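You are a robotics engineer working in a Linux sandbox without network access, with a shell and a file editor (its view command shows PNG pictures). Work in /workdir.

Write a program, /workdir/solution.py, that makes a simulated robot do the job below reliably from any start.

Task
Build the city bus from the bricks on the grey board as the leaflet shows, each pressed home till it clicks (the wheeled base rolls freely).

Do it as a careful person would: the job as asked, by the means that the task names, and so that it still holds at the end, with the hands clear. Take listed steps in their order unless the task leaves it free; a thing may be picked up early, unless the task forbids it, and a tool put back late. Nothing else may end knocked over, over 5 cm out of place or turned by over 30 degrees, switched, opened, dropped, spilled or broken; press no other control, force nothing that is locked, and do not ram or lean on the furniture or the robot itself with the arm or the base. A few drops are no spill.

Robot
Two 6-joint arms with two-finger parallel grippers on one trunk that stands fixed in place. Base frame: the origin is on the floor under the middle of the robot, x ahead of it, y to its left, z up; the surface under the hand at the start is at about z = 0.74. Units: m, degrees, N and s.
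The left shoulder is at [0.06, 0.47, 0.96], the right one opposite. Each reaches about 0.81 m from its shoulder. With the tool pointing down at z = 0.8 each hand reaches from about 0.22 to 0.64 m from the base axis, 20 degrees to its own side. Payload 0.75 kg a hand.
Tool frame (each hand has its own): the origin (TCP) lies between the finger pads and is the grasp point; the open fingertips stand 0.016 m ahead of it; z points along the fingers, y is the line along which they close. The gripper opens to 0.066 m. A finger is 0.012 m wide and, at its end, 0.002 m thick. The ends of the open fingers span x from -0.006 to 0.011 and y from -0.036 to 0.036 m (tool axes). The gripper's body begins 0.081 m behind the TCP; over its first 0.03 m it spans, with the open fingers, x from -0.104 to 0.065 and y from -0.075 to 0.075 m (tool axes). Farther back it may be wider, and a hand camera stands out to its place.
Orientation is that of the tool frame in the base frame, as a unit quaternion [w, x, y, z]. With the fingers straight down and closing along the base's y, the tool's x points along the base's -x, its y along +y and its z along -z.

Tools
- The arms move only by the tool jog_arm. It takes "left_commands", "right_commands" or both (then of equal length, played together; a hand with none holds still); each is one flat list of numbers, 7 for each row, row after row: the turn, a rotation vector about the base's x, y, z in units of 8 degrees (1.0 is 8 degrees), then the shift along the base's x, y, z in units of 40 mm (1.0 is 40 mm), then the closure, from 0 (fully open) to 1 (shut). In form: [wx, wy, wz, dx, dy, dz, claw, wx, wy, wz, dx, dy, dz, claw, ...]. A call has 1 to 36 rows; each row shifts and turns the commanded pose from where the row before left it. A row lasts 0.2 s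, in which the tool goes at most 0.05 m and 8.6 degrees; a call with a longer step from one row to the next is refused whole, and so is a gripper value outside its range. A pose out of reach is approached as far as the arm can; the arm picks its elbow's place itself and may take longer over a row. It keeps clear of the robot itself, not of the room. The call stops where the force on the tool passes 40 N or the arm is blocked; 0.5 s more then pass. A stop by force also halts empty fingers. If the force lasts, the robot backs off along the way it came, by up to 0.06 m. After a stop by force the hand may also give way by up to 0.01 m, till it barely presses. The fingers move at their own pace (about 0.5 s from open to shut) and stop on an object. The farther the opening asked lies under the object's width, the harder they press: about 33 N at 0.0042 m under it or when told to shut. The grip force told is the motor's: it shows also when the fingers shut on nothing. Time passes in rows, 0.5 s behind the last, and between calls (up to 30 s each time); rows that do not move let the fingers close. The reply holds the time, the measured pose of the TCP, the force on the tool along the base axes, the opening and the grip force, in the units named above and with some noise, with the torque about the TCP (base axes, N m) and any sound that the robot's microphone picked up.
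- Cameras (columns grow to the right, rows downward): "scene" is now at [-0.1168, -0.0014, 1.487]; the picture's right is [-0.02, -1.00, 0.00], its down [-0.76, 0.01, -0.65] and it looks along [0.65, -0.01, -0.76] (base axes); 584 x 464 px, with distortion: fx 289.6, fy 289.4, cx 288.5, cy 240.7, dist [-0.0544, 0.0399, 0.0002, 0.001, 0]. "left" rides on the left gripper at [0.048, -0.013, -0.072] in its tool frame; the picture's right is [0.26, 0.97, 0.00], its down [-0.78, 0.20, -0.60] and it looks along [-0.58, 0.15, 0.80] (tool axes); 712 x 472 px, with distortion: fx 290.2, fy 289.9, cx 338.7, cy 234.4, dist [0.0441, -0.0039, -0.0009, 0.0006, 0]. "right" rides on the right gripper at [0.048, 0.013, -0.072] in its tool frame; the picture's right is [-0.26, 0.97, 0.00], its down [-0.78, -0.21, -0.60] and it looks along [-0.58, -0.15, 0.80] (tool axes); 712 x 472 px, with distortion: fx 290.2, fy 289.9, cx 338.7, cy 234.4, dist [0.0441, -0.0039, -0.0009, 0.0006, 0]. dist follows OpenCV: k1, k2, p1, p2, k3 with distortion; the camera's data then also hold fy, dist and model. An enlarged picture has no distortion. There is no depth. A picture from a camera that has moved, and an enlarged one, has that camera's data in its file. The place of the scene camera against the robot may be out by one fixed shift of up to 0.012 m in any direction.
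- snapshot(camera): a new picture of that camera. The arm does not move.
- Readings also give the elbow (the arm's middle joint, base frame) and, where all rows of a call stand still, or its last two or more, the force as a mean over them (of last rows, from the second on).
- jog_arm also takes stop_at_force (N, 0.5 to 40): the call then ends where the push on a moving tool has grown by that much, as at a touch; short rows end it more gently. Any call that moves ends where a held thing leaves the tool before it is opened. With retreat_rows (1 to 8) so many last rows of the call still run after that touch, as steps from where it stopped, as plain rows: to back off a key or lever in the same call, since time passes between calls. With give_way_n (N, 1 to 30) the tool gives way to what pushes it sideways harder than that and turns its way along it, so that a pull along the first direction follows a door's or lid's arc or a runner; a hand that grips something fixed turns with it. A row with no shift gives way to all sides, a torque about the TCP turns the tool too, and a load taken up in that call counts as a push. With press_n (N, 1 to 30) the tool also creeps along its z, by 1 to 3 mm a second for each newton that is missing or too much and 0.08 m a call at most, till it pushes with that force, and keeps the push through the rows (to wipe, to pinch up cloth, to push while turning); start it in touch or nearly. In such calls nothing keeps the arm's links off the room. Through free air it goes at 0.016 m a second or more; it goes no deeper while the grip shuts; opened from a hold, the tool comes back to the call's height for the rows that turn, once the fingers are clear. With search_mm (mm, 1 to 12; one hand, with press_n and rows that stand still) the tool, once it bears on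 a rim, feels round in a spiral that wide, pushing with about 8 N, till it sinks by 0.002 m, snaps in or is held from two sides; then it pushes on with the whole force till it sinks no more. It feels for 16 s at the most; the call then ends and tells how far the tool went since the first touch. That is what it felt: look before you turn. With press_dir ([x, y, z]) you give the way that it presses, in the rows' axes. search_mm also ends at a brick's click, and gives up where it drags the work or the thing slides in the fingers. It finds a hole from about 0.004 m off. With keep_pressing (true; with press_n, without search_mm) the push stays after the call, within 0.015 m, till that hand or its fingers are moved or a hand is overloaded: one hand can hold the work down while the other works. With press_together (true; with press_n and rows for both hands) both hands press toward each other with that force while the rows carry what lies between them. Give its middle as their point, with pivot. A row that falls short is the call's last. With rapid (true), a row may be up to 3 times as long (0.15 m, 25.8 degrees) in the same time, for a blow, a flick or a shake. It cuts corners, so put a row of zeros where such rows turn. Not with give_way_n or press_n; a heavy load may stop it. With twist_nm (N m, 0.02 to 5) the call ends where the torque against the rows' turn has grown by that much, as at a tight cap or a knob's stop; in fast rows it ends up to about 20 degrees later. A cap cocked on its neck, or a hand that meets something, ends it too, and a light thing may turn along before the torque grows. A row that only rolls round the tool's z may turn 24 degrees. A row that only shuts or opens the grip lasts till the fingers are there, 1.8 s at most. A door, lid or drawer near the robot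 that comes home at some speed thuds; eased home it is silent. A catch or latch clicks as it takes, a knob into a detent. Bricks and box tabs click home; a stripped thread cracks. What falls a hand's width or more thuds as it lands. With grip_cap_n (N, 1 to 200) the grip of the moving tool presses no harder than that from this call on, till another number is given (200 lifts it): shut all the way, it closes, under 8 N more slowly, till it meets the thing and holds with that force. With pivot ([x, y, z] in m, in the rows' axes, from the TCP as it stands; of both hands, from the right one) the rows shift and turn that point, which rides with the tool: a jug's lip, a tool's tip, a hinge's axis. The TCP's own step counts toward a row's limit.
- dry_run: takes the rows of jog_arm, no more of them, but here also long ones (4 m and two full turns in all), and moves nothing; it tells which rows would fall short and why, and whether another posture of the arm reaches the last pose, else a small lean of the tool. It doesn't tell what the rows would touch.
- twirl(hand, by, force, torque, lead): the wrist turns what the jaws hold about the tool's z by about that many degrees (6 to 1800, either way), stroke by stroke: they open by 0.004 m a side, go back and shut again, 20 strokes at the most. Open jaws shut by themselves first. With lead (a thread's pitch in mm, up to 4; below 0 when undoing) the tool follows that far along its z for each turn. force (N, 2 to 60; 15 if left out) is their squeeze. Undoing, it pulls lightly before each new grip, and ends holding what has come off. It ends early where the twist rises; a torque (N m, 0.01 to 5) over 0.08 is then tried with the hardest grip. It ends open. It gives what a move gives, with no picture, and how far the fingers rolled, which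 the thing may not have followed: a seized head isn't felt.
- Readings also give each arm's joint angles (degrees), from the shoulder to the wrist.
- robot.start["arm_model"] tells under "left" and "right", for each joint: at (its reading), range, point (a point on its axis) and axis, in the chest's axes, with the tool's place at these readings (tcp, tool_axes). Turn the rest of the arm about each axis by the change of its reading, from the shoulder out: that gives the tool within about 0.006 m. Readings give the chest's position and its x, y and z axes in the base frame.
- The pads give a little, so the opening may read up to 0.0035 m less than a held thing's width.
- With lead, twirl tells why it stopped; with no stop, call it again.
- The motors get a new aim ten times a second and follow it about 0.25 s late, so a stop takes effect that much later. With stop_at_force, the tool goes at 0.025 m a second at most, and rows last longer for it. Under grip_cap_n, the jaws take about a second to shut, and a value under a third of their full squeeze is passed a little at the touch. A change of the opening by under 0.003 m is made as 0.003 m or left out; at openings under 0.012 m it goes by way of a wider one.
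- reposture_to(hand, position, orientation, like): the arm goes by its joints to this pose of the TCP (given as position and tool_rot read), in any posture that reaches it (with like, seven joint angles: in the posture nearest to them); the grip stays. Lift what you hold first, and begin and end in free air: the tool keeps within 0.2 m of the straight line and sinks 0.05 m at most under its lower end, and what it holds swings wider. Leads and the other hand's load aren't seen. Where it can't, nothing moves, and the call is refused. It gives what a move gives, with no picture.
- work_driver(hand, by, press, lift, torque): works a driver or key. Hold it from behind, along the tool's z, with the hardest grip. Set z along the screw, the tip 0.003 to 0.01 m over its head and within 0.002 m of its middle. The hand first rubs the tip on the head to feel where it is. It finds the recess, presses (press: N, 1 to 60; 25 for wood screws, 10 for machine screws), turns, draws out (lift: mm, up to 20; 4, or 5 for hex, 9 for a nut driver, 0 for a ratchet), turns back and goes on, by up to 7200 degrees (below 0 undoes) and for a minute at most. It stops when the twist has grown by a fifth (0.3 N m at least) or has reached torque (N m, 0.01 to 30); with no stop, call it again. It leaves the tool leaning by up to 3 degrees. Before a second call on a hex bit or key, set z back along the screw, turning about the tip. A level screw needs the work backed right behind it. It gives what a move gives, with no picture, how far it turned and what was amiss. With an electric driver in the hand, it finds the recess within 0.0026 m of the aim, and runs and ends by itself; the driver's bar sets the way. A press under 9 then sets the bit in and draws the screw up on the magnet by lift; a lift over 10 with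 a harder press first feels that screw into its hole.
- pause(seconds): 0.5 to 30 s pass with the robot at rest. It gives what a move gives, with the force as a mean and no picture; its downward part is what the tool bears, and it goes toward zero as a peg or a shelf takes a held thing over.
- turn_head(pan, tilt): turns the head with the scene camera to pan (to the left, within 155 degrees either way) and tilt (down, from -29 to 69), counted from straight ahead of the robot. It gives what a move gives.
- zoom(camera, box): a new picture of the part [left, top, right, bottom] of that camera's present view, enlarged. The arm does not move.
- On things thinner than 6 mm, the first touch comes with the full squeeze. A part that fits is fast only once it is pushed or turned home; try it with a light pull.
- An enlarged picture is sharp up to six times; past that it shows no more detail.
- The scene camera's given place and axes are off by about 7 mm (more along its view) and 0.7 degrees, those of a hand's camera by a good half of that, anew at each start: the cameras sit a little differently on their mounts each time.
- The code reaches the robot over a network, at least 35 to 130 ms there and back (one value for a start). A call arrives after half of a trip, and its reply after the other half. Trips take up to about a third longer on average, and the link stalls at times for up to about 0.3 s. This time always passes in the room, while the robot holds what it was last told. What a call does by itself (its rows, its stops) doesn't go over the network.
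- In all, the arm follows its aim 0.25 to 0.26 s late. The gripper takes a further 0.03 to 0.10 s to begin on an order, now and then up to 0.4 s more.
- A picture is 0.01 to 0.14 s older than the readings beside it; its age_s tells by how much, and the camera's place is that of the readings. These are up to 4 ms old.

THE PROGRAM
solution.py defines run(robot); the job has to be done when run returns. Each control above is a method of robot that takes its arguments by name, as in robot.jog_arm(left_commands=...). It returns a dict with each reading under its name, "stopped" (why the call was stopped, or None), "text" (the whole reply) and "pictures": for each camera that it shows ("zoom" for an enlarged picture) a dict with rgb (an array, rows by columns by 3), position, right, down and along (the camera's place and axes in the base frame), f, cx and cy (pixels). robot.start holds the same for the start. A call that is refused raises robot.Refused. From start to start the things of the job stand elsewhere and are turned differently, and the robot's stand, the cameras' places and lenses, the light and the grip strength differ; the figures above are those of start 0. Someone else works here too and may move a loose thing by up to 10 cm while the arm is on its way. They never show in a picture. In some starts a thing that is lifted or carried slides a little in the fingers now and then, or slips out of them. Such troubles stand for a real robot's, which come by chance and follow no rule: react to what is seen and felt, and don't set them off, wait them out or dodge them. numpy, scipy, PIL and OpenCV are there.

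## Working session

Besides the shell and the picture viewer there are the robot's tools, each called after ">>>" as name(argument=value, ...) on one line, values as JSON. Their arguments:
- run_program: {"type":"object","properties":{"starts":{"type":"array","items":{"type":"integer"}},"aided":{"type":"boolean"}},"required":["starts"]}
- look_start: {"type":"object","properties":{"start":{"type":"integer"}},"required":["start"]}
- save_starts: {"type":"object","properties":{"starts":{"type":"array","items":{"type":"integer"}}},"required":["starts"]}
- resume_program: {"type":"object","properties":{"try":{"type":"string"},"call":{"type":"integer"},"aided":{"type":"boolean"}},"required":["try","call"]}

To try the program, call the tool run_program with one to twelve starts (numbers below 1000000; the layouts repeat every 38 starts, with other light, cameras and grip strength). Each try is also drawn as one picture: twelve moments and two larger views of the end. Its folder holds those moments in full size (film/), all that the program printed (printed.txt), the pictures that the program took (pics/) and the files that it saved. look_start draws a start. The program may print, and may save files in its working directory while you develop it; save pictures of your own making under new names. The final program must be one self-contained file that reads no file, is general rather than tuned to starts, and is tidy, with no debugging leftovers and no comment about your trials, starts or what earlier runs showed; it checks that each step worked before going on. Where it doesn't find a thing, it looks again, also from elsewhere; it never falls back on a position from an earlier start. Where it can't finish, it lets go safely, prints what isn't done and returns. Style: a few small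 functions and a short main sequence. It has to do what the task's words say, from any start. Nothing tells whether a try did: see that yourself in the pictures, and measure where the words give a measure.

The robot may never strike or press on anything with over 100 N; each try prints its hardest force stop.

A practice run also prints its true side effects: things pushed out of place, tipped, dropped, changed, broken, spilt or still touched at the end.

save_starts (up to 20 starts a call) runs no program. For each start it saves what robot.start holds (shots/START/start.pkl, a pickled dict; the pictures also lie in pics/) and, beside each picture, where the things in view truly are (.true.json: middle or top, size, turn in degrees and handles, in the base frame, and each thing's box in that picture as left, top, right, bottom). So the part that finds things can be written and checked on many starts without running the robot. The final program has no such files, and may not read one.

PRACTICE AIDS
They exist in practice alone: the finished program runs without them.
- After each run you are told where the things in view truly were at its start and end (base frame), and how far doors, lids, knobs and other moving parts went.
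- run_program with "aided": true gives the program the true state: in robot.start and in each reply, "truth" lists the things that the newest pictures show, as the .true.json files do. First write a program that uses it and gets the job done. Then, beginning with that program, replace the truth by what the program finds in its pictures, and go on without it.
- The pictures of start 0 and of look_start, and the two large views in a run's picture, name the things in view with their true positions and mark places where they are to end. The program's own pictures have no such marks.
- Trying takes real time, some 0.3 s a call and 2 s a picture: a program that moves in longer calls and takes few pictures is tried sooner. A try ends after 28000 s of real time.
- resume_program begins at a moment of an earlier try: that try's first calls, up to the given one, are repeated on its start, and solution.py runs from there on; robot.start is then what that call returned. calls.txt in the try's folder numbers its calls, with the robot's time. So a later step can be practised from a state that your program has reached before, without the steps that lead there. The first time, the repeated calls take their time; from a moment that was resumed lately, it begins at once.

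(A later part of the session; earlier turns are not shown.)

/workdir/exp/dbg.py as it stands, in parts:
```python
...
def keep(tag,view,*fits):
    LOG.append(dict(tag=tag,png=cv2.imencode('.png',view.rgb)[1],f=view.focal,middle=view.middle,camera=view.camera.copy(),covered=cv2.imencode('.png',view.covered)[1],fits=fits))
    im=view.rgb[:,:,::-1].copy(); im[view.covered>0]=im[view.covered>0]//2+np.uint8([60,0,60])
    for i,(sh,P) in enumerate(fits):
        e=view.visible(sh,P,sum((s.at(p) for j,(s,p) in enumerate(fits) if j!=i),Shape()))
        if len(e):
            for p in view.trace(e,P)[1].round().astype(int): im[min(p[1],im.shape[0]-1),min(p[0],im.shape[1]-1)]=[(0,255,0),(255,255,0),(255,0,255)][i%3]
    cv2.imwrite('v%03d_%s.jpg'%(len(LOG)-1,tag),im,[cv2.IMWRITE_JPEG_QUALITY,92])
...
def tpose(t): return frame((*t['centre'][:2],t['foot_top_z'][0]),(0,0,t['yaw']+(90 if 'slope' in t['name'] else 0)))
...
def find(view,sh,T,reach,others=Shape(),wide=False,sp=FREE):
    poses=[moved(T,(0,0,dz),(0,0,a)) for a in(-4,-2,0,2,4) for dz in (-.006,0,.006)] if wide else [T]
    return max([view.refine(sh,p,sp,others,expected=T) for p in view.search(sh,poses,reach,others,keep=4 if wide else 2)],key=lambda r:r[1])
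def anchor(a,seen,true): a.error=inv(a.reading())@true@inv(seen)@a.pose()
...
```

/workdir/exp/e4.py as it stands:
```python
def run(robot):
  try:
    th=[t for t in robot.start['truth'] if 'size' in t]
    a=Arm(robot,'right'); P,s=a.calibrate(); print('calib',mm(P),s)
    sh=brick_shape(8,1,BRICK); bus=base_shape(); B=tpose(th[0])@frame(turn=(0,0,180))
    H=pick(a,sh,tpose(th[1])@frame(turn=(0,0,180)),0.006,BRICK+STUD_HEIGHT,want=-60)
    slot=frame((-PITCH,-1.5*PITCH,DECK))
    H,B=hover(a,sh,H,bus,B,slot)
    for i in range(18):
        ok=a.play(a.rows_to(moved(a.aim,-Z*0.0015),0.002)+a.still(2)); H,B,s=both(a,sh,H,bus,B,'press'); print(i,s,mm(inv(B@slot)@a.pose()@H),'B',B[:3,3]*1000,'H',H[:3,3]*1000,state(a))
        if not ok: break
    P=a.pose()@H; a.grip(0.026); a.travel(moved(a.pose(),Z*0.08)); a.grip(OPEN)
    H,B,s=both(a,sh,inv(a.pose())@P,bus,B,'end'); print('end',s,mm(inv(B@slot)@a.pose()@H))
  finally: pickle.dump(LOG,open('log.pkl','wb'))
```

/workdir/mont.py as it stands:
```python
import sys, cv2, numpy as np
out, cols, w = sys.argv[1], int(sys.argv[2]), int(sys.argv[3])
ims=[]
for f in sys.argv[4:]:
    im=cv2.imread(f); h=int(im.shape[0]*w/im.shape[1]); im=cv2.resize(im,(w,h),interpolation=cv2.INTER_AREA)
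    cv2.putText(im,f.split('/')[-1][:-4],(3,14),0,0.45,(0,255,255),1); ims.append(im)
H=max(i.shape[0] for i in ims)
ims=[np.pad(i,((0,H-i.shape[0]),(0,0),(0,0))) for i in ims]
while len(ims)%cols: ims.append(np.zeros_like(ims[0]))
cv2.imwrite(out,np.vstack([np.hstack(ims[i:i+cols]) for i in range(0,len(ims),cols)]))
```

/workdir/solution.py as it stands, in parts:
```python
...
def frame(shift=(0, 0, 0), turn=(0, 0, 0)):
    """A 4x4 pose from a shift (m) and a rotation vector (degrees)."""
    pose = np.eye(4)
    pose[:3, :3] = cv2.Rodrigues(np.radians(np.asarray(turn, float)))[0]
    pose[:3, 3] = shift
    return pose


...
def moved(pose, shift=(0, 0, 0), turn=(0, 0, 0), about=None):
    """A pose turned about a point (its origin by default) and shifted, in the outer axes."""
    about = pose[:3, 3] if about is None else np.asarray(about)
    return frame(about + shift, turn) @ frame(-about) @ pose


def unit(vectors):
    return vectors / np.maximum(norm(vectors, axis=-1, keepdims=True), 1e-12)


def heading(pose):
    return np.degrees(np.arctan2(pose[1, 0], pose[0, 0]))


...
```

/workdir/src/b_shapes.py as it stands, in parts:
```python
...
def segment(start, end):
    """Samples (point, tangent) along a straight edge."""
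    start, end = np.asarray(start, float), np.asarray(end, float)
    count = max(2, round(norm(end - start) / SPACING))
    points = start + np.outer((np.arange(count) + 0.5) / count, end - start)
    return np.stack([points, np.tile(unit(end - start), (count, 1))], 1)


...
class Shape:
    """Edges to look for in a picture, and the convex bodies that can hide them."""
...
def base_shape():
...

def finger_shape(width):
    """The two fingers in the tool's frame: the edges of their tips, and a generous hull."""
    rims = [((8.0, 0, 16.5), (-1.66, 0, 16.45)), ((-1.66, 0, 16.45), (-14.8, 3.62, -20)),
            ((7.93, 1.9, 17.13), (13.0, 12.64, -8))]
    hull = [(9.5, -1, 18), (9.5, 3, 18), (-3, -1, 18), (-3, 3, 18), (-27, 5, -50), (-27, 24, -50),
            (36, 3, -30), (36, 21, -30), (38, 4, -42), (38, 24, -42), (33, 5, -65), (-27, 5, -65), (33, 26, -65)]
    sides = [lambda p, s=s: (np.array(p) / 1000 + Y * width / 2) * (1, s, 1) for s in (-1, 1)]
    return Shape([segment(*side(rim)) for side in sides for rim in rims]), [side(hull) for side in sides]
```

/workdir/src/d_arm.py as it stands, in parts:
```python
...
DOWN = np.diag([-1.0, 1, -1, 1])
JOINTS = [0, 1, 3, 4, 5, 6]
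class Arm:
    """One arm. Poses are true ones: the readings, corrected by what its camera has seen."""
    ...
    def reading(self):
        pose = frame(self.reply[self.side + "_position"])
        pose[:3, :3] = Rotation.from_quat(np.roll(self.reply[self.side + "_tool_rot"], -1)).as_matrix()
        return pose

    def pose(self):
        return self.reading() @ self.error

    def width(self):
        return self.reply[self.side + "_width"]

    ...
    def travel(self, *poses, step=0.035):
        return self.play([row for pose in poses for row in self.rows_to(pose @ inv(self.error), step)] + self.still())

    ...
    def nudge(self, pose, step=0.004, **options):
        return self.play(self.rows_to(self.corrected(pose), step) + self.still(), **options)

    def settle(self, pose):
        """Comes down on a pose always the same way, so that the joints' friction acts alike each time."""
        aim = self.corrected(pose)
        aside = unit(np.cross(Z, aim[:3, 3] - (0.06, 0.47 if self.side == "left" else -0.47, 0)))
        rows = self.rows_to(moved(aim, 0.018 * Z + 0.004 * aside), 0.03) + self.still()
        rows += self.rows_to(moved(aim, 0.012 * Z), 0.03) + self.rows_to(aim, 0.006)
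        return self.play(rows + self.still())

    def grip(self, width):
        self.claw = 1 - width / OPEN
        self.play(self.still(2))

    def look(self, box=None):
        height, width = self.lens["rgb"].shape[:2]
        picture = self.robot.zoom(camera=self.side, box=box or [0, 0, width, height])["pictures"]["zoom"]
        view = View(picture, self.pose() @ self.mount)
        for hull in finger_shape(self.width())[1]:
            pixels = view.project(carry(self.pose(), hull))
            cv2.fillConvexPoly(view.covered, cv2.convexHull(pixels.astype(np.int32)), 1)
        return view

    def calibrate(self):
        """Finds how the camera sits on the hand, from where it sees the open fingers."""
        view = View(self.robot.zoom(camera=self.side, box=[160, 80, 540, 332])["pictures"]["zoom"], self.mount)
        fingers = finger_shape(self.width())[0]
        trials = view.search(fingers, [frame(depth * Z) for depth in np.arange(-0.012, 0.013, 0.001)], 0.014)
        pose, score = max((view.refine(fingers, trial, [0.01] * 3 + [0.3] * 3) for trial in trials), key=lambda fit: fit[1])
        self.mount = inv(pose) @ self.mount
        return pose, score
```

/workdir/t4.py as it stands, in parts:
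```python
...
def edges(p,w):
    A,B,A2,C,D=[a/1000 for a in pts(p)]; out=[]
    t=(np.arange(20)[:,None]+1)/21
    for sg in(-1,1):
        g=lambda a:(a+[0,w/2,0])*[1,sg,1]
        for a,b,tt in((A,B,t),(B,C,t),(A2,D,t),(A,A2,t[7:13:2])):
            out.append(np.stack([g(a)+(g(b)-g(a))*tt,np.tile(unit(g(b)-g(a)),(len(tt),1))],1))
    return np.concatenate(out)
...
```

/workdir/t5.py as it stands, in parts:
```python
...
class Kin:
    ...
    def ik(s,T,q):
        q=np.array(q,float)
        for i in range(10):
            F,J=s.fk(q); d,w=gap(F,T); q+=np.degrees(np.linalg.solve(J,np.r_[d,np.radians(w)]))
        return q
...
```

```bash
cd /workdir; d=$(ls -d runs/* | tail -1); cat $d/printed.txt; ls $d | head -50
```

```text
calib [0.27 0.64 0.76] [ 0.28 -0.05 -0.54] 0.9790406823158264
far 0.72 [ 1.95 -3.21 -1.17] [-1.31  3.32  3.27]
  hover 0.76 [-1.78  0.86  0.2 ] [-4.07  0.39  1.09]
  hover 0.75 [ 0.12 -2.79  1.24] [-0.38  0.1  -0.08]
  hover 0.7 [-0.68 -0.75 -0.72] [-1.67  0.66 -0.16]
  hover 0.65 [ 1.3   0.47 -0.57] [-2.8   0.81 -0.21]
  hover 0.62 [ 1.48 -2.02  0.08] [-1.49  0.22  0.15]
  down 0.58 [-0.25  0.04 -1.79] [-4.08  0.02  0.29] F [-8.1, -4.4, 6.9] w 29.6 g 0.0 {'stopped': None, 't': 17.6}
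  shut 0.8 [-3.39  0.02  4.9 ] [-0.31 -2.23 -0.3 ] F [-5.88, -2.68, 4.03] w 14.8 g 33.2 {'stopped': None, 't': 19.0}
  up 0.78 [-3.35  0.18  4.79] [-3.21 -2.14 -0.21] F [0.9, -0.3, -7.4] w 14.8 g 33.0 {'stopped': None, 't': 20.9}
bus 0.67 [-8.13  4.49 -3.92] [-0.14  5.01  3.97]
  hover 0.78 0.83 [-0.42 -3.38  4.17] [ 6.21 -6.41  0.06] B [ 511.41 -259.66  746.99] [-2.89  5.25  4.46]
  hover 0.78 0.78 [-3.6   1.41 -0.84] [0.82 0.51 0.8 ] B [ 514.81 -261.08  747.02] [-3.58  4.64  3.72]
  hover 0.76 0.78 [0.84 0.08 0.61] [-0.17 -0.1   0.3 ] B [ 514.84 -261.32  747.25] [-3.57  4.7   3.5 ]
  hover 0.77 0.77 [1.07 0.76 0.06] [-0.05 -0.16 -0.09] B [ 514.74 -260.98  747.35] [-3.53  4.63  3.67]
  hover 0.76 0.76 [-0.59 -0.37  0.9 ] [-0.09 -0.28 -0.12] B [ 514.58 -261.1   747.08] [-3.49  4.87  3.59]
  hover 0.78 0.75 [-0.69 -0.36 -0.07] [0.02 0.23 0.35] B [ 514.74 -261.13  747.26] [-3.51  4.81  3.61]
  hover 0.77 0.77 [1.22 0.11 0.21] [ 0.16 -0.17 -0.15] B [ 514.5  -261.07  747.39] [-3.51  4.78  3.64]
  hover 0.78 0.79 [-0.96  0.34 -1.25] [-0.08  0.29 -0.06] B [ 515.08 -260.73  747.26] [-3.4   4.55  3.67]
0 0.77 0.79 [-0.99  0.25  5.12] [-0.02  0.16 -0.04] B [ 514.92 -260.82  747.24] H [ 7.2  -0.01 21.  ] F [0.37, 0.54, 4.03] w 14.8 g 33.0 {'stopped': None, 't': 45.3}
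1 0.77 0.80 [-0.98  0.21  4.6 ] [-0.07  0.08 -0.04] B [ 515.23 -260.83  747.28] H [ 7.21 -0.02 20.98] F [-0.04, 0.41, 4.51] w 14.8 g 33.1 {'stopped': None, 't': 46.9}
2 0.78 0.80 [-0.82  0.33  4.36] [ 0.   -0.16 -0.05] B [ 515.63 -260.78  747.29] H [ 7.2  -0.01 21.  ] F [1.85, 1.03, 6.42] w 14.8 g 33.0 {'stopped': None, 't': 48.5}
3 0.76 0.79 [-0.03 -0.08  3.6 ] [-0.03 -0.3  -0.02] B [ 515.54 -260.54  747.29] H [ 7.18 -0.01 21.02] F [1.81, 0.68, 7.37] w 14.8 g 32.3 {'stopped': None, 't': 50.0}
4 0.77 0.79 [-0.06 -0.09  3.56] [-0.03 -0.3  -0.03] B [ 515.61 -260.57  747.23] H [ 7.2  -0.02 21.  ] F [1.44, 0.58, 8.89] w 14.8 g 32.7 {'stopped': None, 't': 51.6}
5 0.76 0.80 [-0.03 -0.09  3.46] [ 0.07 -0.33 -0.01] B [ 516.3  -260.    747.44] H [ 7.2  -0.02 21.01] F [-0.71, -0.46, 11.07] w 14.8 g 33.3 {'stopped': None, 't': 53.1}
6 0.77 0.80 [-0.03 -0.09  3.38] [ 0.13 -0.34 -0.02] B [ 516.47 -260.    747.4 ] H [ 7.2  -0.02 21.01] F [-4.11, -2.25, 12.58] w 14.8 g 33.1 {'stopped': None, 't': 54.7}
7 0.77 0.80 [-0.09 -0.09  3.44] [ 0.1  -0.33 -0.05] B [ 517.57 -260.23  747.32] H [ 7.27 -0.02 20.92] F [-1.43, -1.07, 13.0] w 14.8 g 33.2 {'stopped': None, 't': 56.2}
8 0.77 0.80 [-0.05 -0.09  3.22] [ 0.16 -0.36 -0.04] B [ 518.57 -260.11  747.43] H [ 7.25 -0.02 20.94] F [-5.62, -2.83, 15.75] w 14.8 g 32.9 {'stopped': None, 't': 57.8}
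9 0.77 0.80 [-0.03 -0.07  3.14] [ 0.25 -0.4  -0.04] B [ 519.87 -259.57  747.46] H [ 7.29 -0.03 20.89] F [1.22, 0.11, 15.74] w 14.8 g 33.2 {'stopped': None, 't': 59.3}
10 0.77 0.80 [-0.04 -0.07  2.9 ] [ 0.33 -0.54 -0.03] B [ 520.68 -259.69  747.3 ] H [ 7.3  -0.02 20.87] F [-1.83, -0.75, 17.7] w 14.8 g 32.6 {'stopped': None, 't': 60.9}
11 0.77 0.78 [-0.04 -0.07  2.64] [ 0.3  -0.67 -0.03] B [ 521.49 -259.48  747.57] H [ 7.31 -0.02 20.85] F [-3.19, -1.51, 18.26] w 14.8 g 32.9 {'stopped': None, 't': 62.5}
12 0.77 0.78 [ 0.01 -0.06  0.59] [ 0.25 -0.44  0.01] B [ 521.61 -259.64  747.44] H [ 7.31 -0.03 20.84] F [-2.68, -1.39, 18.07] w 14.8 g 33.2 {'stopped': None, 't': 64.0}
13 0.77 0.78 [ 0.04 -0.06  0.57] [ 0.3  -0.47  0.03] B [ 522.14 -259.55  747.43] H [ 7.28 -0.03 20.87] F [-3.77, -2.23, 19.69] w 14.8 g 33.5 {'stopped': None, 't': 65.6}
14 0.76 0.77 [ 0.02 -0.08  0.51] [ 0.28 -0.38 -0.  ] B [ 523.01 -259.17  747.52] H [ 7.33 -0.05 20.78] F [-2.74, -1.5, 20.21] w 14.8 g 32.7 {'stopped': None, 't': 67.2}
15 0.77 0.77 [ 0.04 -0.08  0.51] [ 0.31 -0.45  0.02] B [ 523.48 -259.2   747.39] H [ 7.34 -0.05 20.79] F [-1.53, -1.14, 20.91] w 14.8 g 32.8 {'stopped': None, 't': 68.7}
16 0.78 0.76 [ 0.05 -0.07  0.24] [ 0.26 -0.18  0.01] B [ 524.13 -259.38  747.44] H [ 7.35 -0.05 20.72] F [-5.47, -3.15, 22.32] w 14.8 g 33.4 {'stopped': None, 't': 70.2, 'heard': 'click'}
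17 0.77 0.76 [ 0.05 -0.07  0.24] [ 0.27 -0.22  0.  ] B [ 525.34 -259.04  747.52] H [ 7.39 -0.06 20.63] F [-4.89, -2.98, 24.39] w 14.8 g 33.0 {'stopped': None, 't': 71.8}
end 0.77 0.56 [-0.6   0.17  0.92] [ 0.91  1.12 -0.04]
Traceback (most recent call last):
  File "solution.py", line 432, in run
    finally: pickle.dump(LOG,open('log.pkl','wb'))
             ~~~~~~~~~~~^^^^^^^^^^^^^^^^^^^^^^^^^^
_pickle.PicklingError: Can't pickle <class '<run_path>.Shape'>: import of module '<run_path>' failed
calls.txt
film
film.png
log.pkl
pics
printed.txt
solution.py
v000_far.jpg
v001_hover.jpg
v002_down.jpg
v003_shut.jpg
v004_up.jpg
v005_bus.jpg
v006_hover.jpg
v007_hover.jpg
v008_hover.jpg
v009_hover.jpg
v010_hover.jpg
v011_hover.jpg
v012_hover.jpg
v013_hover.jpg
v014_press.jpg
v015_press.jpg
v016_press.jpg
v017_press.jpg
v018_press.jpg
v019_press.jpg
v020_press.jpg
v021_press.jpg
v022_press.jpg
v023_press.jpg
v024_press.jpg
v025_press.jpg
v026_press.jpg
v027_press.jpg
v028_press.jpg
v029_press.jpg
v030_press.jpg
v031_press.jpg
v032_end.jpg
```

```bash
cd /workdir
d=runs/006_start0; python3 mont.py tmp/a.png 3 560 $d/v000* $d/v001* $d/v002* $d/v003* $d/v005* $d/v013*
```

```text
(no output)
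```

View /workdir/tmp/a.png

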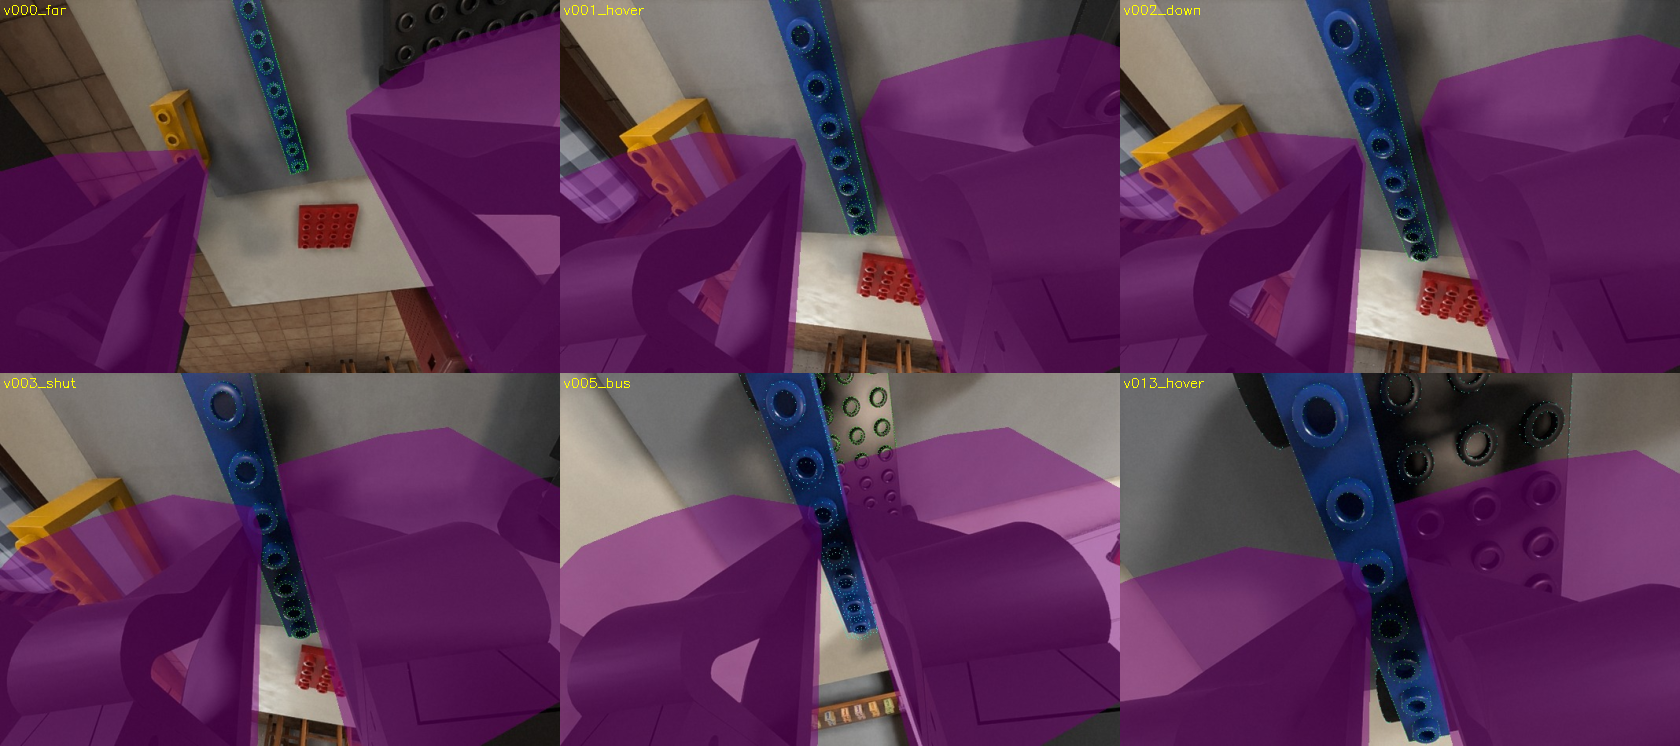

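```bash
cd /workdir; python3 - <<'EOF'
s=open('src/b_shapes.py').read()
i=s.index('def finger_shape')
s=s[:i]+'''def on_fingers(points, width):
    """Points given in mm on one finger, in the tool's frame, for both fingers."""
    return [(np.array(points) / 1000 + Y * width / 2) * (1, side, 1) for side in (-1, 1)]


def finger_shape(width):
    rims = [((8.0, 0, 16.5), (-1.66, 0, 16.45)), ((-1.66, 0, 16.45), (-14.8, 3.62, -20)),
            ((7.93, 1.9, 17.13), (13.0, 12.64, -8))]
    return Shape([segment(*ends) for rim in rims for ends in on_fingers(rim, width)])


def finger_hulls(width):
    blade = [(9.2, -0.6, 17.5), (9.2, 2.6, 17.5), (-2.4, -0.6, 17.5), (-2.4, 2.6, 17.5),
             (21.5, 5, -45), (21.5, 29, -45), (-25, 5, -45), (-25, 20, -45)]
    knuckle = [(30, 5, -47), (30, 26, -47), (34, 5, -58), (34, 28, -58), (15, 5, -38), (15, 28, -38),
               (-27, 5, -45), (-27, 5, -66), (-27, 28, -66), (33, 5, -66), (33, 28, -66)]
    return on_fingers(blade, width) + on_fingers(knuckle, width)


'''
open('src/b_shapes.py','w').write(s)
s=open('src/d_arm.py').read()
s=s.replace("finger_shape(self.width())[1]","finger_hulls(self.width())").replace("finger_shape(self.width())[0]","finger_shape(self.width())")
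open('src/d_arm.py','w').write(s)
s=open('exp/dbg.py').read()
s=s.replace("fits=fits))","fits=[(s.edges.astype('f4'),s.solids,P) for s,P in fits]))")
open('exp/dbg.py','w').write(s)
EOF
cat > exp/e5.py <<'EOF'
def run(robot):
  D=[]
  try:
    th=[t for t in robot.start['truth'] if 'size' in t]
    a=Arm(robot,'right'); P,s=a.calibrate()
    bus=base_shape(); B0=B=tpose(th[0])
    G=frame(B[:3,3]+Z*0.06,(0,0,(heading(B)+90)%180-90))@DOWN
    a.travel(moved(G,Z*0.07)); v=a.look(); P,s=find(v,bus,B,0.025,wide=True); anchor(a,P,B); keep('far',v,(bus,B))
    def note(tag):
        nonlocal B
        v=a.look(); B,s=find(v,bus,B,0.006); true=B0@inv(B)@a.pose()
        D.append(dict(tag=tag,aim=a.aim.copy(),read=a.reading(),true=true,s=s,q=a.reply['right_joint angles'],F=a.reply['right_wrist_force'],M=a.reply['right_moment'])); return v
    a.settle(G); note('first'); a.settle(G); note('first'); A0=a.aim.copy()
    rad=unit((A0[:3,3]-(0.06,-0.47,0))*(1,1,0)); tan=np.cross(Z,rad)
    a.corrected=lambda pose:pose
    for i in range(3): a.settle(A0); note('same')
    for d,n in((rad,'rad'),(tan,'tan')):
        for i in range(1,7): a.settle(moved(A0,d*0.0003*i)); note(n)
    a.settle(A0); note('same')
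    for d,n in((rad,'srad'),(tan,'stan'),(Z,'sz')):
        for i in (2,4,6,8,6,4,2,0,-2,0): a.nudge(moved(A0,d*0.001*i)); note(n)
    for d,n in((rad,'trad'),(tan,'ttan')):
        for i in (2,4,8,4,2,0,-2,-4,-8,-4,0): a.nudge(moved(A0,turn=d*i)); note(n)
    a.grip(0.0168); keep('mask',a.look()); a.grip(0); keep('mask',a.look())
  finally: pickle.dump((D,robot.start['arm_model']),open('log.pkl','wb'))
EOF
cat src/*.py exp/dbg.py exp/e5.py > solution.py
cat > t6.py <<'EOF'
exec(open('t5.py').read().split("D={")[0])
D,m=pickle.load(open(sys.argv[1]+'/log.pkl','rb')); K=Kin(m['right'],np.array([0,0,0.96]))
d0=D[2]; q0=np.array(d0['q'])[JOINTS]; print(q0); E=inv(d0['read'])@d0['true']
rad=unit((d0['aim'][:3,3]-(0.06,-0.47,0))*(1,1,0)); Rm=np.array([rad,np.cross(Z,rad),Z])
np.set_printoptions(formatter={'float':'{:5.1f}'.format})
f2=lambda a:' '.join('%5.2f'%x for x in a)
for d in D:
    qa,qr,qt=K.ik(d['aim'],q0),K.ik(d['read'],q0),K.ik(d['true']@inv(E),q0)
    print('%5s'%d['tag'],'%.2f'%d['s'],*[Rm@(d[k][:3,3]-d0[k][:3,3])*1000 for k in('aim','read','true')],'lag',f2(qa-qr),' play',f2(qt-qr))
EOF
```

```text
(no output)
```

>>> run_program(starts=[9], aided=true)

```text
start 9: the program ran to its end; ended at 122 s after 147 calls; force stops 0; side effects: none; picture: runs/007_start9/film.png
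truly, at the start (base frame, m): black wheeled base middle [0.508, -0.297, 0.764], turned -172.0 degrees; blue one-by-eight brick middle [0.49, -0.397, 0.758], turned -8.0 degrees; blue one-by-eight brick middle [0.406, 0.26, 0.758], turned -93.0 degrees; red two-by-four sloped brick middle [0.382, -0.244, 0.758], turned 154.0 degrees; yellow one-by-four window frame middle [0.378, -0.404, 0.767], turned 11.0 degrees; yellow one-by-four window frame middle [0.469, 0.075, 0.767], turned -57.0 degrees; white one-by-four window frame middle [0.523, 0.36, 0.761], turned -109.0 degrees; white one-by-four window frame middle [0.292, 0.341, 0.761], turned -27.0 degrees; red four-by-four building plate middle [0.505, 0.168, 0.751], turned 138.0 degrees; red four-by-four building plate middle [0.28, -0.272, 0.751], turned 75.0 degrees; yellow one-by-two brick middle [0.291, 0.24, 0.758], turned 157.0 degrees; building board middle [0.439, -0.07, 0.743], turned -90.0 degrees; toy wheel middle [0.438, -0.267, 0.76], turned to -0.0 degrees (shut 0.0, open 360.0); toy wheel middle [0.449, -0.347, 0.76], turned to -0.0 degrees (shut 0.0, open 360.0); toy wheel middle [0.566, -0.248, 0.76], turned to -0.0 degrees (shut 0.0, open 360.0); toy wheel middle [0.578, -0.328, 0.76], turned to -0.0 degrees (shut 0.0, open 360.0)
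truly, at the end (base frame, m): black wheeled base middle [0.506, -0.297, 0.764], turned -172.0 degrees; blue one-by-eight brick middle [0.49, -0.397, 0.758], turned -8.0 degrees; blue one-by-eight brick middle [0.406, 0.261, 0.758], turned -93.0 degrees; red two-by-four sloped brick middle [0.382, -0.244, 0.758], turned 154.0 degrees; yellow one-by-four window frame middle [0.378, -0.404, 0.767], turned 11.0 degrees; yellow one-by-four window frame middle [0.469, 0.075, 0.767], turned -57.0 degrees; white one-by-four window frame middle [0.523, 0.36, 0.761], turned -109.0 degrees; white one-by-four window frame middle [0.292, 0.341, 0.761], turned -27.0 degrees; red four-by-four building plate middle [0.505, 0.168, 0.751], turned 138.0 degrees; red four-by-four building plate middle [0.28, -0.272, 0.751], turned 75.0 degrees; yellow one-by-two brick middle [0.291, 0.24, 0.758], turned 157.0 degrees; toy wheel middle [0.448, -0.346, 0.76], turned to 5.1 degrees (shut 0.0, open 360.0); toy wheel middle [0.436, -0.267, 0.76], turned to 2.7 degrees (shut 0.0, open 360.0); toy wheel middle [0.565, -0.248, 0.76], turned to 2.1 degrees (shut 0.0, open 360.0); building board middle [0.439, -0.07, 0.743], turned -90.0 degrees; city bus leaflet middle [0.719, -0.014, 0.873], turned -91.0 degrees
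truly, parts that move: toy wheel turns from 0 (shut) to 360 (open) degrees: -0 at the start, -0 to -0 on the way, -0 at the end; toy wheel turns from 0 (shut) to 360 (open) degrees: -0 at the start, -0 to -0 on the way, -0 at the end; toy wheel turns from 0 (shut) to 360 (open) degrees: -0 at the start, -0 to 1.7 on the way, 1.7 at the end; toy wheel turns from 0 (shut) to 360 (open) degrees: -0 at the start, -0 to -0 on the way, -0 at the end; toy wheel turns from 0 (shut) to 360 (open) degrees: 5.5 at the start, 5.5 to 5.9 on the way, 5.8 at the end; toy wheel turns from 0 (shut) to 360 (open) degrees: 5.5 at the start, 2.7 to 5.8 on the way, 2.7 at the end; toy wheel turns from 0 (shut) to 360 (open) degrees: 5.5 at the start, 5.5 to 5.9 on the way, 5.6 at the end; toy wheel turns from 0 (shut) to 360 (open) degrees: 5.5 at the start, 2.1 to 5.8 on the way, 2.1 at the end
```

```bash
cd /workdir; d=$(ls -d runs/* | tail -1); python3 t6.py $d; python3 mont.py tmp/a.png 3 500 $d/v00*
```

```text
[21.1 37.9 83.3 -1.  60.8 10.1]
first 0.73 [  3.8   3.1   3.1] [  2.7   2.5   2.8] [  2.6   2.6   2.8] lag  0.19  0.90 -0.74 -0.97 -0.02  0.63  play  0.02  0.00 -0.00 -0.00  0.05  0.11
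first 0.73 [  0.0   0.0   0.0] [  0.3  -0.1   0.0] [  0.3  -0.1   0.0] lag  0.12  0.94 -0.73 -0.94  0.31  0.71  play -0.01  0.03 -0.05  0.03  0.06  0.05
 same 0.73 [  0.0   0.0   0.0] [  0.0   0.0   0.0] [  0.0   0.0   0.0] lag  0.12  0.92 -0.69 -0.98  0.18  0.62  play -0.00 -0.00 -0.00  0.00  0.00 -0.00
 same 0.73 [  0.0   0.0   0.0] [ -0.1  -0.3   0.2] [ -0.1  -0.3   0.2] lag  0.15  0.96 -0.72 -0.98  0.17  0.65  play  0.01 -0.01  0.02 -0.03 -0.03  0.02
 same 0.73 [  0.0   0.0   0.0] [ -0.4  -0.4   0.5] [ -0.4  -0.4   0.5] lag  0.16  1.04 -0.80 -0.98  0.17  0.67  play  0.01  0.00  0.00 -0.03 -0.00  0.04
  rad 0.73 [  0.3   0.0   0.0] [ -0.9   0.1   0.4] [ -1.0   0.3   0.5] lag  0.10  1.17 -1.07 -0.98  0.31  0.60  play  0.03 -0.05  0.07 -0.04 -0.05  0.03
  rad 0.73 [  0.6  -0.0   0.0] [ -1.6   0.3  -0.4] [ -1.8   0.3  -0.3] lag  0.05  1.17 -1.26 -0.89  0.36  0.61  play -0.02 -0.01  0.01  0.07  0.03  0.02
  rad 0.73 [  0.9   0.0   0.0] [ -1.3  -0.5  -0.8] [ -1.4  -0.3  -0.6] lag  0.15  1.07 -1.16 -0.92  0.25  0.62  play -0.00 -0.00 -0.03  0.04  0.07 -0.04
  rad 0.73 [  1.2  -0.0   0.0] [ -0.4  -0.2  -0.4] [ -0.6  -0.1  -0.4] lag  0.09  1.13 -1.19 -0.85  0.43  0.63  play -0.03  0.03 -0.06  0.09  0.14 -0.02
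  rad 0.73 [  1.5   0.0   0.0] [  0.8   0.0  -0.3] [  0.5   0.1  -0.1] lag  0.11  1.02 -0.95 -0.97  0.34  0.72  play  0.02 -0.08  0.11 -0.04 -0.06  0.11
  rad 0.73 [  1.8  -0.0   0.0] [ -0.4   0.4  -1.7] [ -0.4   0.3  -1.6] lag  0.05  0.97 -1.17 -0.92  0.36  0.63  play -0.01  0.00 -0.02  0.01  0.05  0.05
  tan 0.73 [ -0.0   0.3   0.0] [ -0.1  -0.1   0.0] [ -0.3  -0.0   0.2] lag  0.15  1.01 -0.86 -0.94  0.37  0.74  play  0.01 -0.01 -0.02 -0.00  0.09  0.09
  tan 0.74 [  0.0   0.6   0.0] [ -0.3  -0.2  -0.4] [ -0.4  -0.2  -0.3] lag  0.15  0.98 -0.89 -0.81  0.40  0.57  play -0.03  0.01 -0.03  0.10  0.09 -0.10
  tan 0.73 [ -0.0   0.9   0.0] [ -0.9   1.0  -0.2] [ -1.1   0.9  -0.3] lag  0.06  1.04 -0.96 -0.85  0.30  0.61  play -0.03  0.00  0.02  0.08  0.00  0.00
  tan 0.73 [  0.0   1.2   0.0] [ -1.6   0.7  -0.6] [ -1.7   0.7  -0.5] lag  0.15  0.98 -0.93 -0.92  0.12  0.74  play -0.01 -0.01  0.01  0.02  0.02  0.04
  tan 0.73 [ -0.0   1.5   0.0] [ -1.3   1.3  -0.9] [ -1.4   1.4  -0.9] lag  0.11  0.97 -1.00 -0.88  0.29  0.68  play -0.00  0.02 -0.04  0.04  0.08  0.02
  tan 0.73 [  0.0   1.8   0.0] [ -1.7   1.8  -1.5] [ -1.8   1.8  -1.4] lag  0.09  0.90 -1.00 -0.92  0.26  0.68  play  0.01  0.01 -0.04 -0.01  0.11  0.06
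 same 0.73 [  0.0   0.0   0.0] [  0.4  -0.5  -0.1] [  0.2  -0.4   0.1] lag  0.12  0.83 -0.55 -0.85  0.09  0.68  play -0.00 -0.02 -0.01  0.03  0.07  0.07
 srad 0.73 [  2.0   0.0   0.0] [ -0.4  -0.5  -2.4] [ -0.5  -0.5  -2.2] lag  0.15  0.93 -1.26 -0.92  0.49  0.61  play  0.01  0.00 -0.05 -0.02  0.12 -0.01
 srad 0.73 [  4.0   0.0   0.0] [  0.5  -0.7  -3.9] [  0.2  -0.5  -3.6] lag  0.19  0.91 -1.55 -0.94  0.69  0.65  play  0.05 -0.06  0.05 -0.07  0.04  0.06
 srad 0.73 [  6.0  -0.0   0.0] [  2.8  -0.6  -4.4] [  2.5  -0.5  -4.2] lag  0.17  0.81 -1.49 -0.94  0.72  0.64  play  0.02 -0.06  0.07 -0.03 -0.01  0.01
 srad 0.73 [  8.0  -0.0   0.0] [  4.7  -0.6  -4.0] [  4.5  -0.6  -3.9] lag  0.13  0.85 -1.48 -0.82  0.64  0.52  play -0.03 -0.02  0.01  0.08  0.06 -0.10
 srad 0.73 [  6.0  -0.0   0.0] [  4.7  -0.6  -4.0] [  4.5  -0.6  -3.9] lag  0.13  0.51 -0.81 -0.82  0.32  0.54  play -0.02  0.00 -0.02  0.05  0.08 -0.07
 srad 0.74 [  4.0   0.0   0.0] [  2.7  -0.8  -6.5] [  2.6  -0.6  -6.2] lag  0.18  0.11 -0.62 -0.89  0.31  0.74  play  0.01 -0.05  0.02  0.02  0.04  0.10
 srad 0.73 [  2.0   0.0   0.0] [  0.6  -0.6  -8.4] [  0.4  -0.7  -8.4] lag  0.16 -0.15 -0.55 -0.93  0.39  0.63  play  0.00  0.01 -0.02 -0.04  0.10 -0.01
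 srad 0.73 [  0.0   0.0   0.0] [ -3.7  -0.8 -12.4] [ -3.9  -0.7 -12.2] lag  0.15 -0.55 -0.71 -0.85  0.33  0.70  play  0.01 -0.09  0.12 -0.00 -0.09  0.10
 srad 0.73 [ -2.0  -0.0   0.0] [ -5.7  -0.6 -13.2] [ -4.5  -0.7 -13.2] lag  0.15 -0.72 -0.58 -0.89  0.26  0.61  play -0.01  0.21 -0.42  0.00  0.25 -0.06
 srad 0.74 [  0.0   0.0   0.0] [ -5.7  -0.4 -13.0] [ -4.4  -0.6 -13.0] lag  0.13 -0.35 -1.24 -0.89  0.55  0.58  play -0.03  0.21 -0.42 -0.00  0.22 -0.08
 stan 0.73 [  0.0   2.0   0.0] [ -5.6  -0.5 -12.7] [ -4.3  -0.6 -12.7] lag  0.37 -0.33 -1.21 -0.87  0.51  0.81  play -0.02  0.19 -0.37  0.00  0.15 -0.01
 stan 0.73 [ -0.0   4.0   0.0] [ -5.4   1.7 -12.5] [ -4.2   1.8 -12.4] lag  0.34 -0.33 -1.16 -0.88  0.46  0.79  play  0.02  0.14 -0.31 -0.03  0.09 -0.01
 stan 0.73 [  0.0   6.0   0.0] [ -5.3   1.6 -12.2] [ -4.0   1.7 -12.1] lag  0.59 -0.32 -1.10 -0.87  0.40  1.03  play  0.02  0.12 -0.25 -0.03  0.01  0.04
 stan 0.73 [ -0.0   8.0   0.0] [ -5.1   2.4 -11.9] [ -4.0   1.7 -11.9] lag  0.72 -0.25 -1.17 -0.84  0.52  0.91  play -0.09  0.14 -0.28 -0.00  0.10 -0.47
 stan 0.74 [  0.0   6.0   0.0] [ -4.9   2.5 -11.7] [ -3.9   1.7 -11.6] lag  0.48 -0.26 -1.11 -0.85  0.46  0.78  play -0.09  0.12 -0.25 -0.02  0.07 -0.38
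 stan 0.74 [ -0.0   4.0   0.0] [ -4.8   2.5 -11.5] [ -3.8   1.7 -11.4] lag  0.25 -0.26 -1.07 -0.86  0.41  0.67  play -0.09  0.10 -0.21 -0.02  0.02 -0.38
 stan 0.73 [  0.0   2.0   0.0] [ -4.8   2.6 -11.5] [ -3.8   1.7 -11.2] lag -0.01 -0.21 -1.17 -0.83  0.55  0.51  play -0.11  0.14 -0.34  0.01  0.20 -0.40
 stan 0.73 [  0.0   0.0   0.0] [ -4.7   0.9 -11.2] [ -3.6  -0.1 -11.0] lag -0.05 -0.20 -1.11 -0.83  0.49  0.48  play -0.11  0.14 -0.31 -0.01  0.15 -0.49
 stan 0.73 [ -0.0  -2.0   0.0] [ -4.6  -0.1 -10.8] [ -3.5  -0.8 -10.8] lag -0.17 -0.17 -1.08 -0.83  0.42  0.48  play -0.09  0.16 -0.31  0.01  0.11 -0.40
 stan 0.73 [  0.0   0.0   0.0] [ -4.4  -0.2 -10.7] [ -3.3  -0.9 -10.6] lag  0.07 -0.18 -1.03 -0.81  0.39  0.72  play -0.09  0.13 -0.27  0.02  0.07 -0.39
   sz 0.73 [  0.0   0.0   2.0] [ -4.7  -0.2 -10.4] [ -3.6  -0.9 -10.3] lag  0.07 -0.32 -1.15 -0.81  0.65  0.71  play -0.10  0.19 -0.39  0.03  0.23 -0.39
   sz 0.74 [  0.0   0.0   4.0] [ -5.1  -0.1 -10.0] [ -4.2  -1.0 -10.0] lag  0.08 -0.48 -1.20 -0.84  0.75  0.73  play -0.10  0.20 -0.39 -0.02  0.29 -0.36
   sz 0.73 [  0.0   0.0   6.0] [ -5.2  -0.3  -9.6] [ -4.4  -1.1  -9.7] lag  0.11 -0.68 -1.18 -0.87  0.82  0.66  play -0.08  0.17 -0.32 -0.06  0.18 -0.43
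   sz 0.74 [  0.0   0.0   8.0] [ -6.8  -0.4  -9.1] [ -5.8  -1.2  -9.2] lag  0.12 -0.86 -1.20 -0.89  0.54  0.67  play -0.07  0.15 -0.28 -0.09  0.11 -0.39
   sz 0.73 [  0.0   0.0   6.0] [ -6.4  -0.4  -8.6] [ -5.5  -1.2  -8.7] lag  0.12 -0.66 -1.02 -0.89  0.17  0.68  play -0.08  0.12 -0.23 -0.08  0.04 -0.40
   sz 0.74 [  0.0   0.0   4.0] [ -5.5  -0.4  -8.2] [ -4.5  -1.2  -8.3] lag  0.09 -0.37 -1.02 -0.79  0.21  0.61  play -0.12  0.17 -0.32  0.05  0.15 -0.49
   sz 0.73 [  0.0   0.0   2.0] [ -5.0  -0.4  -8.0] [ -3.9  -1.3  -8.1] lag  0.11 -0.08 -1.06 -0.85  0.22  0.66  play -0.11  0.24 -0.44  0.01  0.30 -0.47
   sz 0.73 [  0.0   0.0   0.0] [ -3.7  -0.5  -8.1] [ -2.6  -1.3  -7.9] lag  0.15  0.06 -0.90 -0.91  0.16  0.73  play -0.06  0.15 -0.33 -0.08  0.16 -0.37
   sz 0.73 [  0.0   0.0  -2.0] [ -3.1  -0.5  -7.8] [ -1.9  -1.3  -7.8] lag  0.16  0.34 -0.90 -0.97  0.14  0.78  play -0.08  0.20 -0.38 -0.08  0.18 -0.39
   sz 0.73 [  0.0   0.0   0.0] [ -3.0  -0.5  -7.8] [ -1.8  -1.3  -7.8] lag  0.15  0.18 -1.05 -0.93  0.56  0.74  play -0.09  0.25 -0.48 -0.04  0.33 -0.43
 trad 0.73 [  0.0   0.0   0.0] [ -2.9   0.3  -7.9] [ -1.8  -0.7  -7.7] lag  0.09  0.04 -0.83 -1.01  0.28  0.57  play -0.07  0.12 -0.27 -0.14  0.07 -0.32
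 trad 0.73 [  0.0   0.0   0.0] [ -2.6   0.4  -7.6] [ -1.5  -1.0  -7.3] lag  0.03  0.11 -0.91 -0.86  0.40  0.32  play -0.11  0.17 -0.35 -0.13  0.15 -0.25
 trad 0.72 [  0.0   0.0   0.0] [ -2.4  -0.4  -6.2] [ -1.2  -2.5  -6.0] lag  0.09  0.24 -0.88 -0.73  0.27  0.26  play -0.12  0.12 -0.21 -0.34 -0.10 -0.25
 trad 0.72 [  0.0   0.0   0.0] [ -3.3  -1.9  -7.4] [ -2.0  -3.3  -7.3] lag  0.37  0.11 -0.88 -1.02  0.16  0.60  play -0.12  0.16 -0.30 -0.13  0.04 -0.33
 trad 0.72 [  0.0   0.0   0.0] [ -3.3  -2.4  -7.6] [ -2.2  -3.5  -7.6] lag  0.41  0.15 -0.97 -0.99  0.31  0.77  play -0.06  0.21 -0.40 -0.19  0.21 -0.29
 trad 0.73 [  0.0   0.0   0.0] [ -3.4  -1.7  -7.5] [ -2.4  -2.5  -7.5] lag  0.32  0.16 -0.94 -1.00  0.25  0.71  play -0.11  0.21 -0.42  0.04  0.27 -0.41
 trad 0.73 [  0.0   0.0   0.0] [ -3.2  -2.5  -7.3] [ -2.2  -3.1  -7.2] lag  0.41  0.13 -0.82 -0.99  0.15  0.96  play -0.09  0.12 -0.29  0.08  0.13 -0.40
 trad 0.73 [  0.0   0.0   0.0] [ -3.3  -3.0  -6.8] [ -2.3  -3.2  -6.8] lag  0.55  0.29 -0.98 -1.20  0.32  0.88  play -0.06  0.17 -0.37  0.13  0.24 -0.54
 trad 0.74 [  0.0   0.0   0.0] [ -2.4  -2.0  -5.0] [ -1.9  -1.5  -5.5] lag  0.29  0.61 -1.14 -0.84  0.62  0.73  play -0.08  0.14 -0.30  0.37  0.22 -0.56
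 trad 0.73 [  0.0   0.0   0.0] [ -4.1  -0.8  -6.6] [ -3.2  -0.8  -6.7] lag  0.01  0.31 -1.02 -0.49  0.08  0.33  play -0.09  0.19 -0.41  0.25  0.28 -0.52
 trad 0.73 [  0.0   0.0   0.0] [ -2.9  -0.5  -7.3] [ -1.9  -1.2  -7.2] lag  0.04  0.09 -0.78 -0.60  0.17  0.34  play -0.10  0.15 -0.31  0.04  0.16 -0.51
 ttan 0.72 [  0.0   0.0   0.0] [ -2.9  -0.1  -3.8] [ -1.9  -0.8  -4.0] lag  0.03  0.85 -1.42 -0.71  0.66  0.46  play -0.11  0.21 -0.37  0.07  0.20 -0.52
 ttan 0.73 [  0.0   0.0   0.0] [ -3.7  -0.2  -4.1] [ -2.7  -0.8  -4.7] lag  0.02  0.96 -1.70 -0.62  0.80  0.48  play -0.10  0.27 -0.41  0.06  0.20 -0.42
 ttan 0.73 [  0.0   0.0   0.0] [ -3.5  -0.1  -3.9] [ -2.6  -0.6  -5.0] lag  0.07  0.90 -1.57 -0.75  0.61  0.27  play -0.11  0.25 -0.26  0.13 -0.00 -0.62
 ttan 0.75 [  0.0   0.0   0.0] [ -4.6   0.1 -15.0] [ -3.5  -0.5 -15.5] lag  0.07 -1.06 -0.36 -0.85 -0.13  0.53  play -0.10  0.17 -0.24  0.07 -0.02 -0.51
 ttan 0.74 [  0.0   0.0   0.0] [ -4.4   0.0 -14.7] [ -3.3  -0.6 -15.0] lag  0.10 -1.04 -0.32 -0.93 -0.16  0.76  play -0.08  0.18 -0.31  0.02  0.08 -0.37
 ttan 0.74 [  0.0   0.0   0.0] [ -4.0  -0.1 -14.3] [ -3.1  -0.9 -14.2] lag  0.12 -0.90 -0.47 -0.97  0.11  0.49  play -0.09  0.17 -0.35  0.01  0.24 -0.37
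 ttan 0.74 [  0.0   0.0   0.0] [ -4.4  -0.1 -14.2] [ -3.5  -0.9 -13.9] lag  0.12 -0.96 -0.34 -1.01 -0.18  0.46  play -0.11  0.11 -0.27  0.03  0.14 -0.50
 ttan 0.74 [  0.0   0.0   0.0] [ -4.0  -0.2 -13.8] [ -3.7  -0.9 -13.3] lag  0.12 -1.03 -0.09 -1.02 -0.46  0.66  play -0.08 -0.06  0.00 -0.02 -0.05 -0.33
 ttan 0.75 [  0.0   0.0   0.0] [ -3.7  -0.2 -14.1] [ -3.4  -1.1 -12.9] lag  0.19 -0.89 -0.44 -1.30  0.17  1.13  play -0.03 -0.11 -0.04 -0.23  0.08 -0.07
 ttan 0.74 [  0.0   0.0   0.0] [ -3.3  -0.9  -4.1] [ -2.4  -1.6  -3.5] lag  0.14  0.73 -1.25 -0.80  0.43  0.65  play -0.08  0.12 -0.36 -0.01  0.30 -0.17
 ttan 0.73 [  0.0   0.0   0.0] [ -3.1  -0.4  -3.9] [ -2.2  -1.0  -3.8] lag  0.14  0.90 -1.53 -0.91  0.79  0.72  play -0.05  0.19 -0.38 -0.06  0.25 -0.12
```

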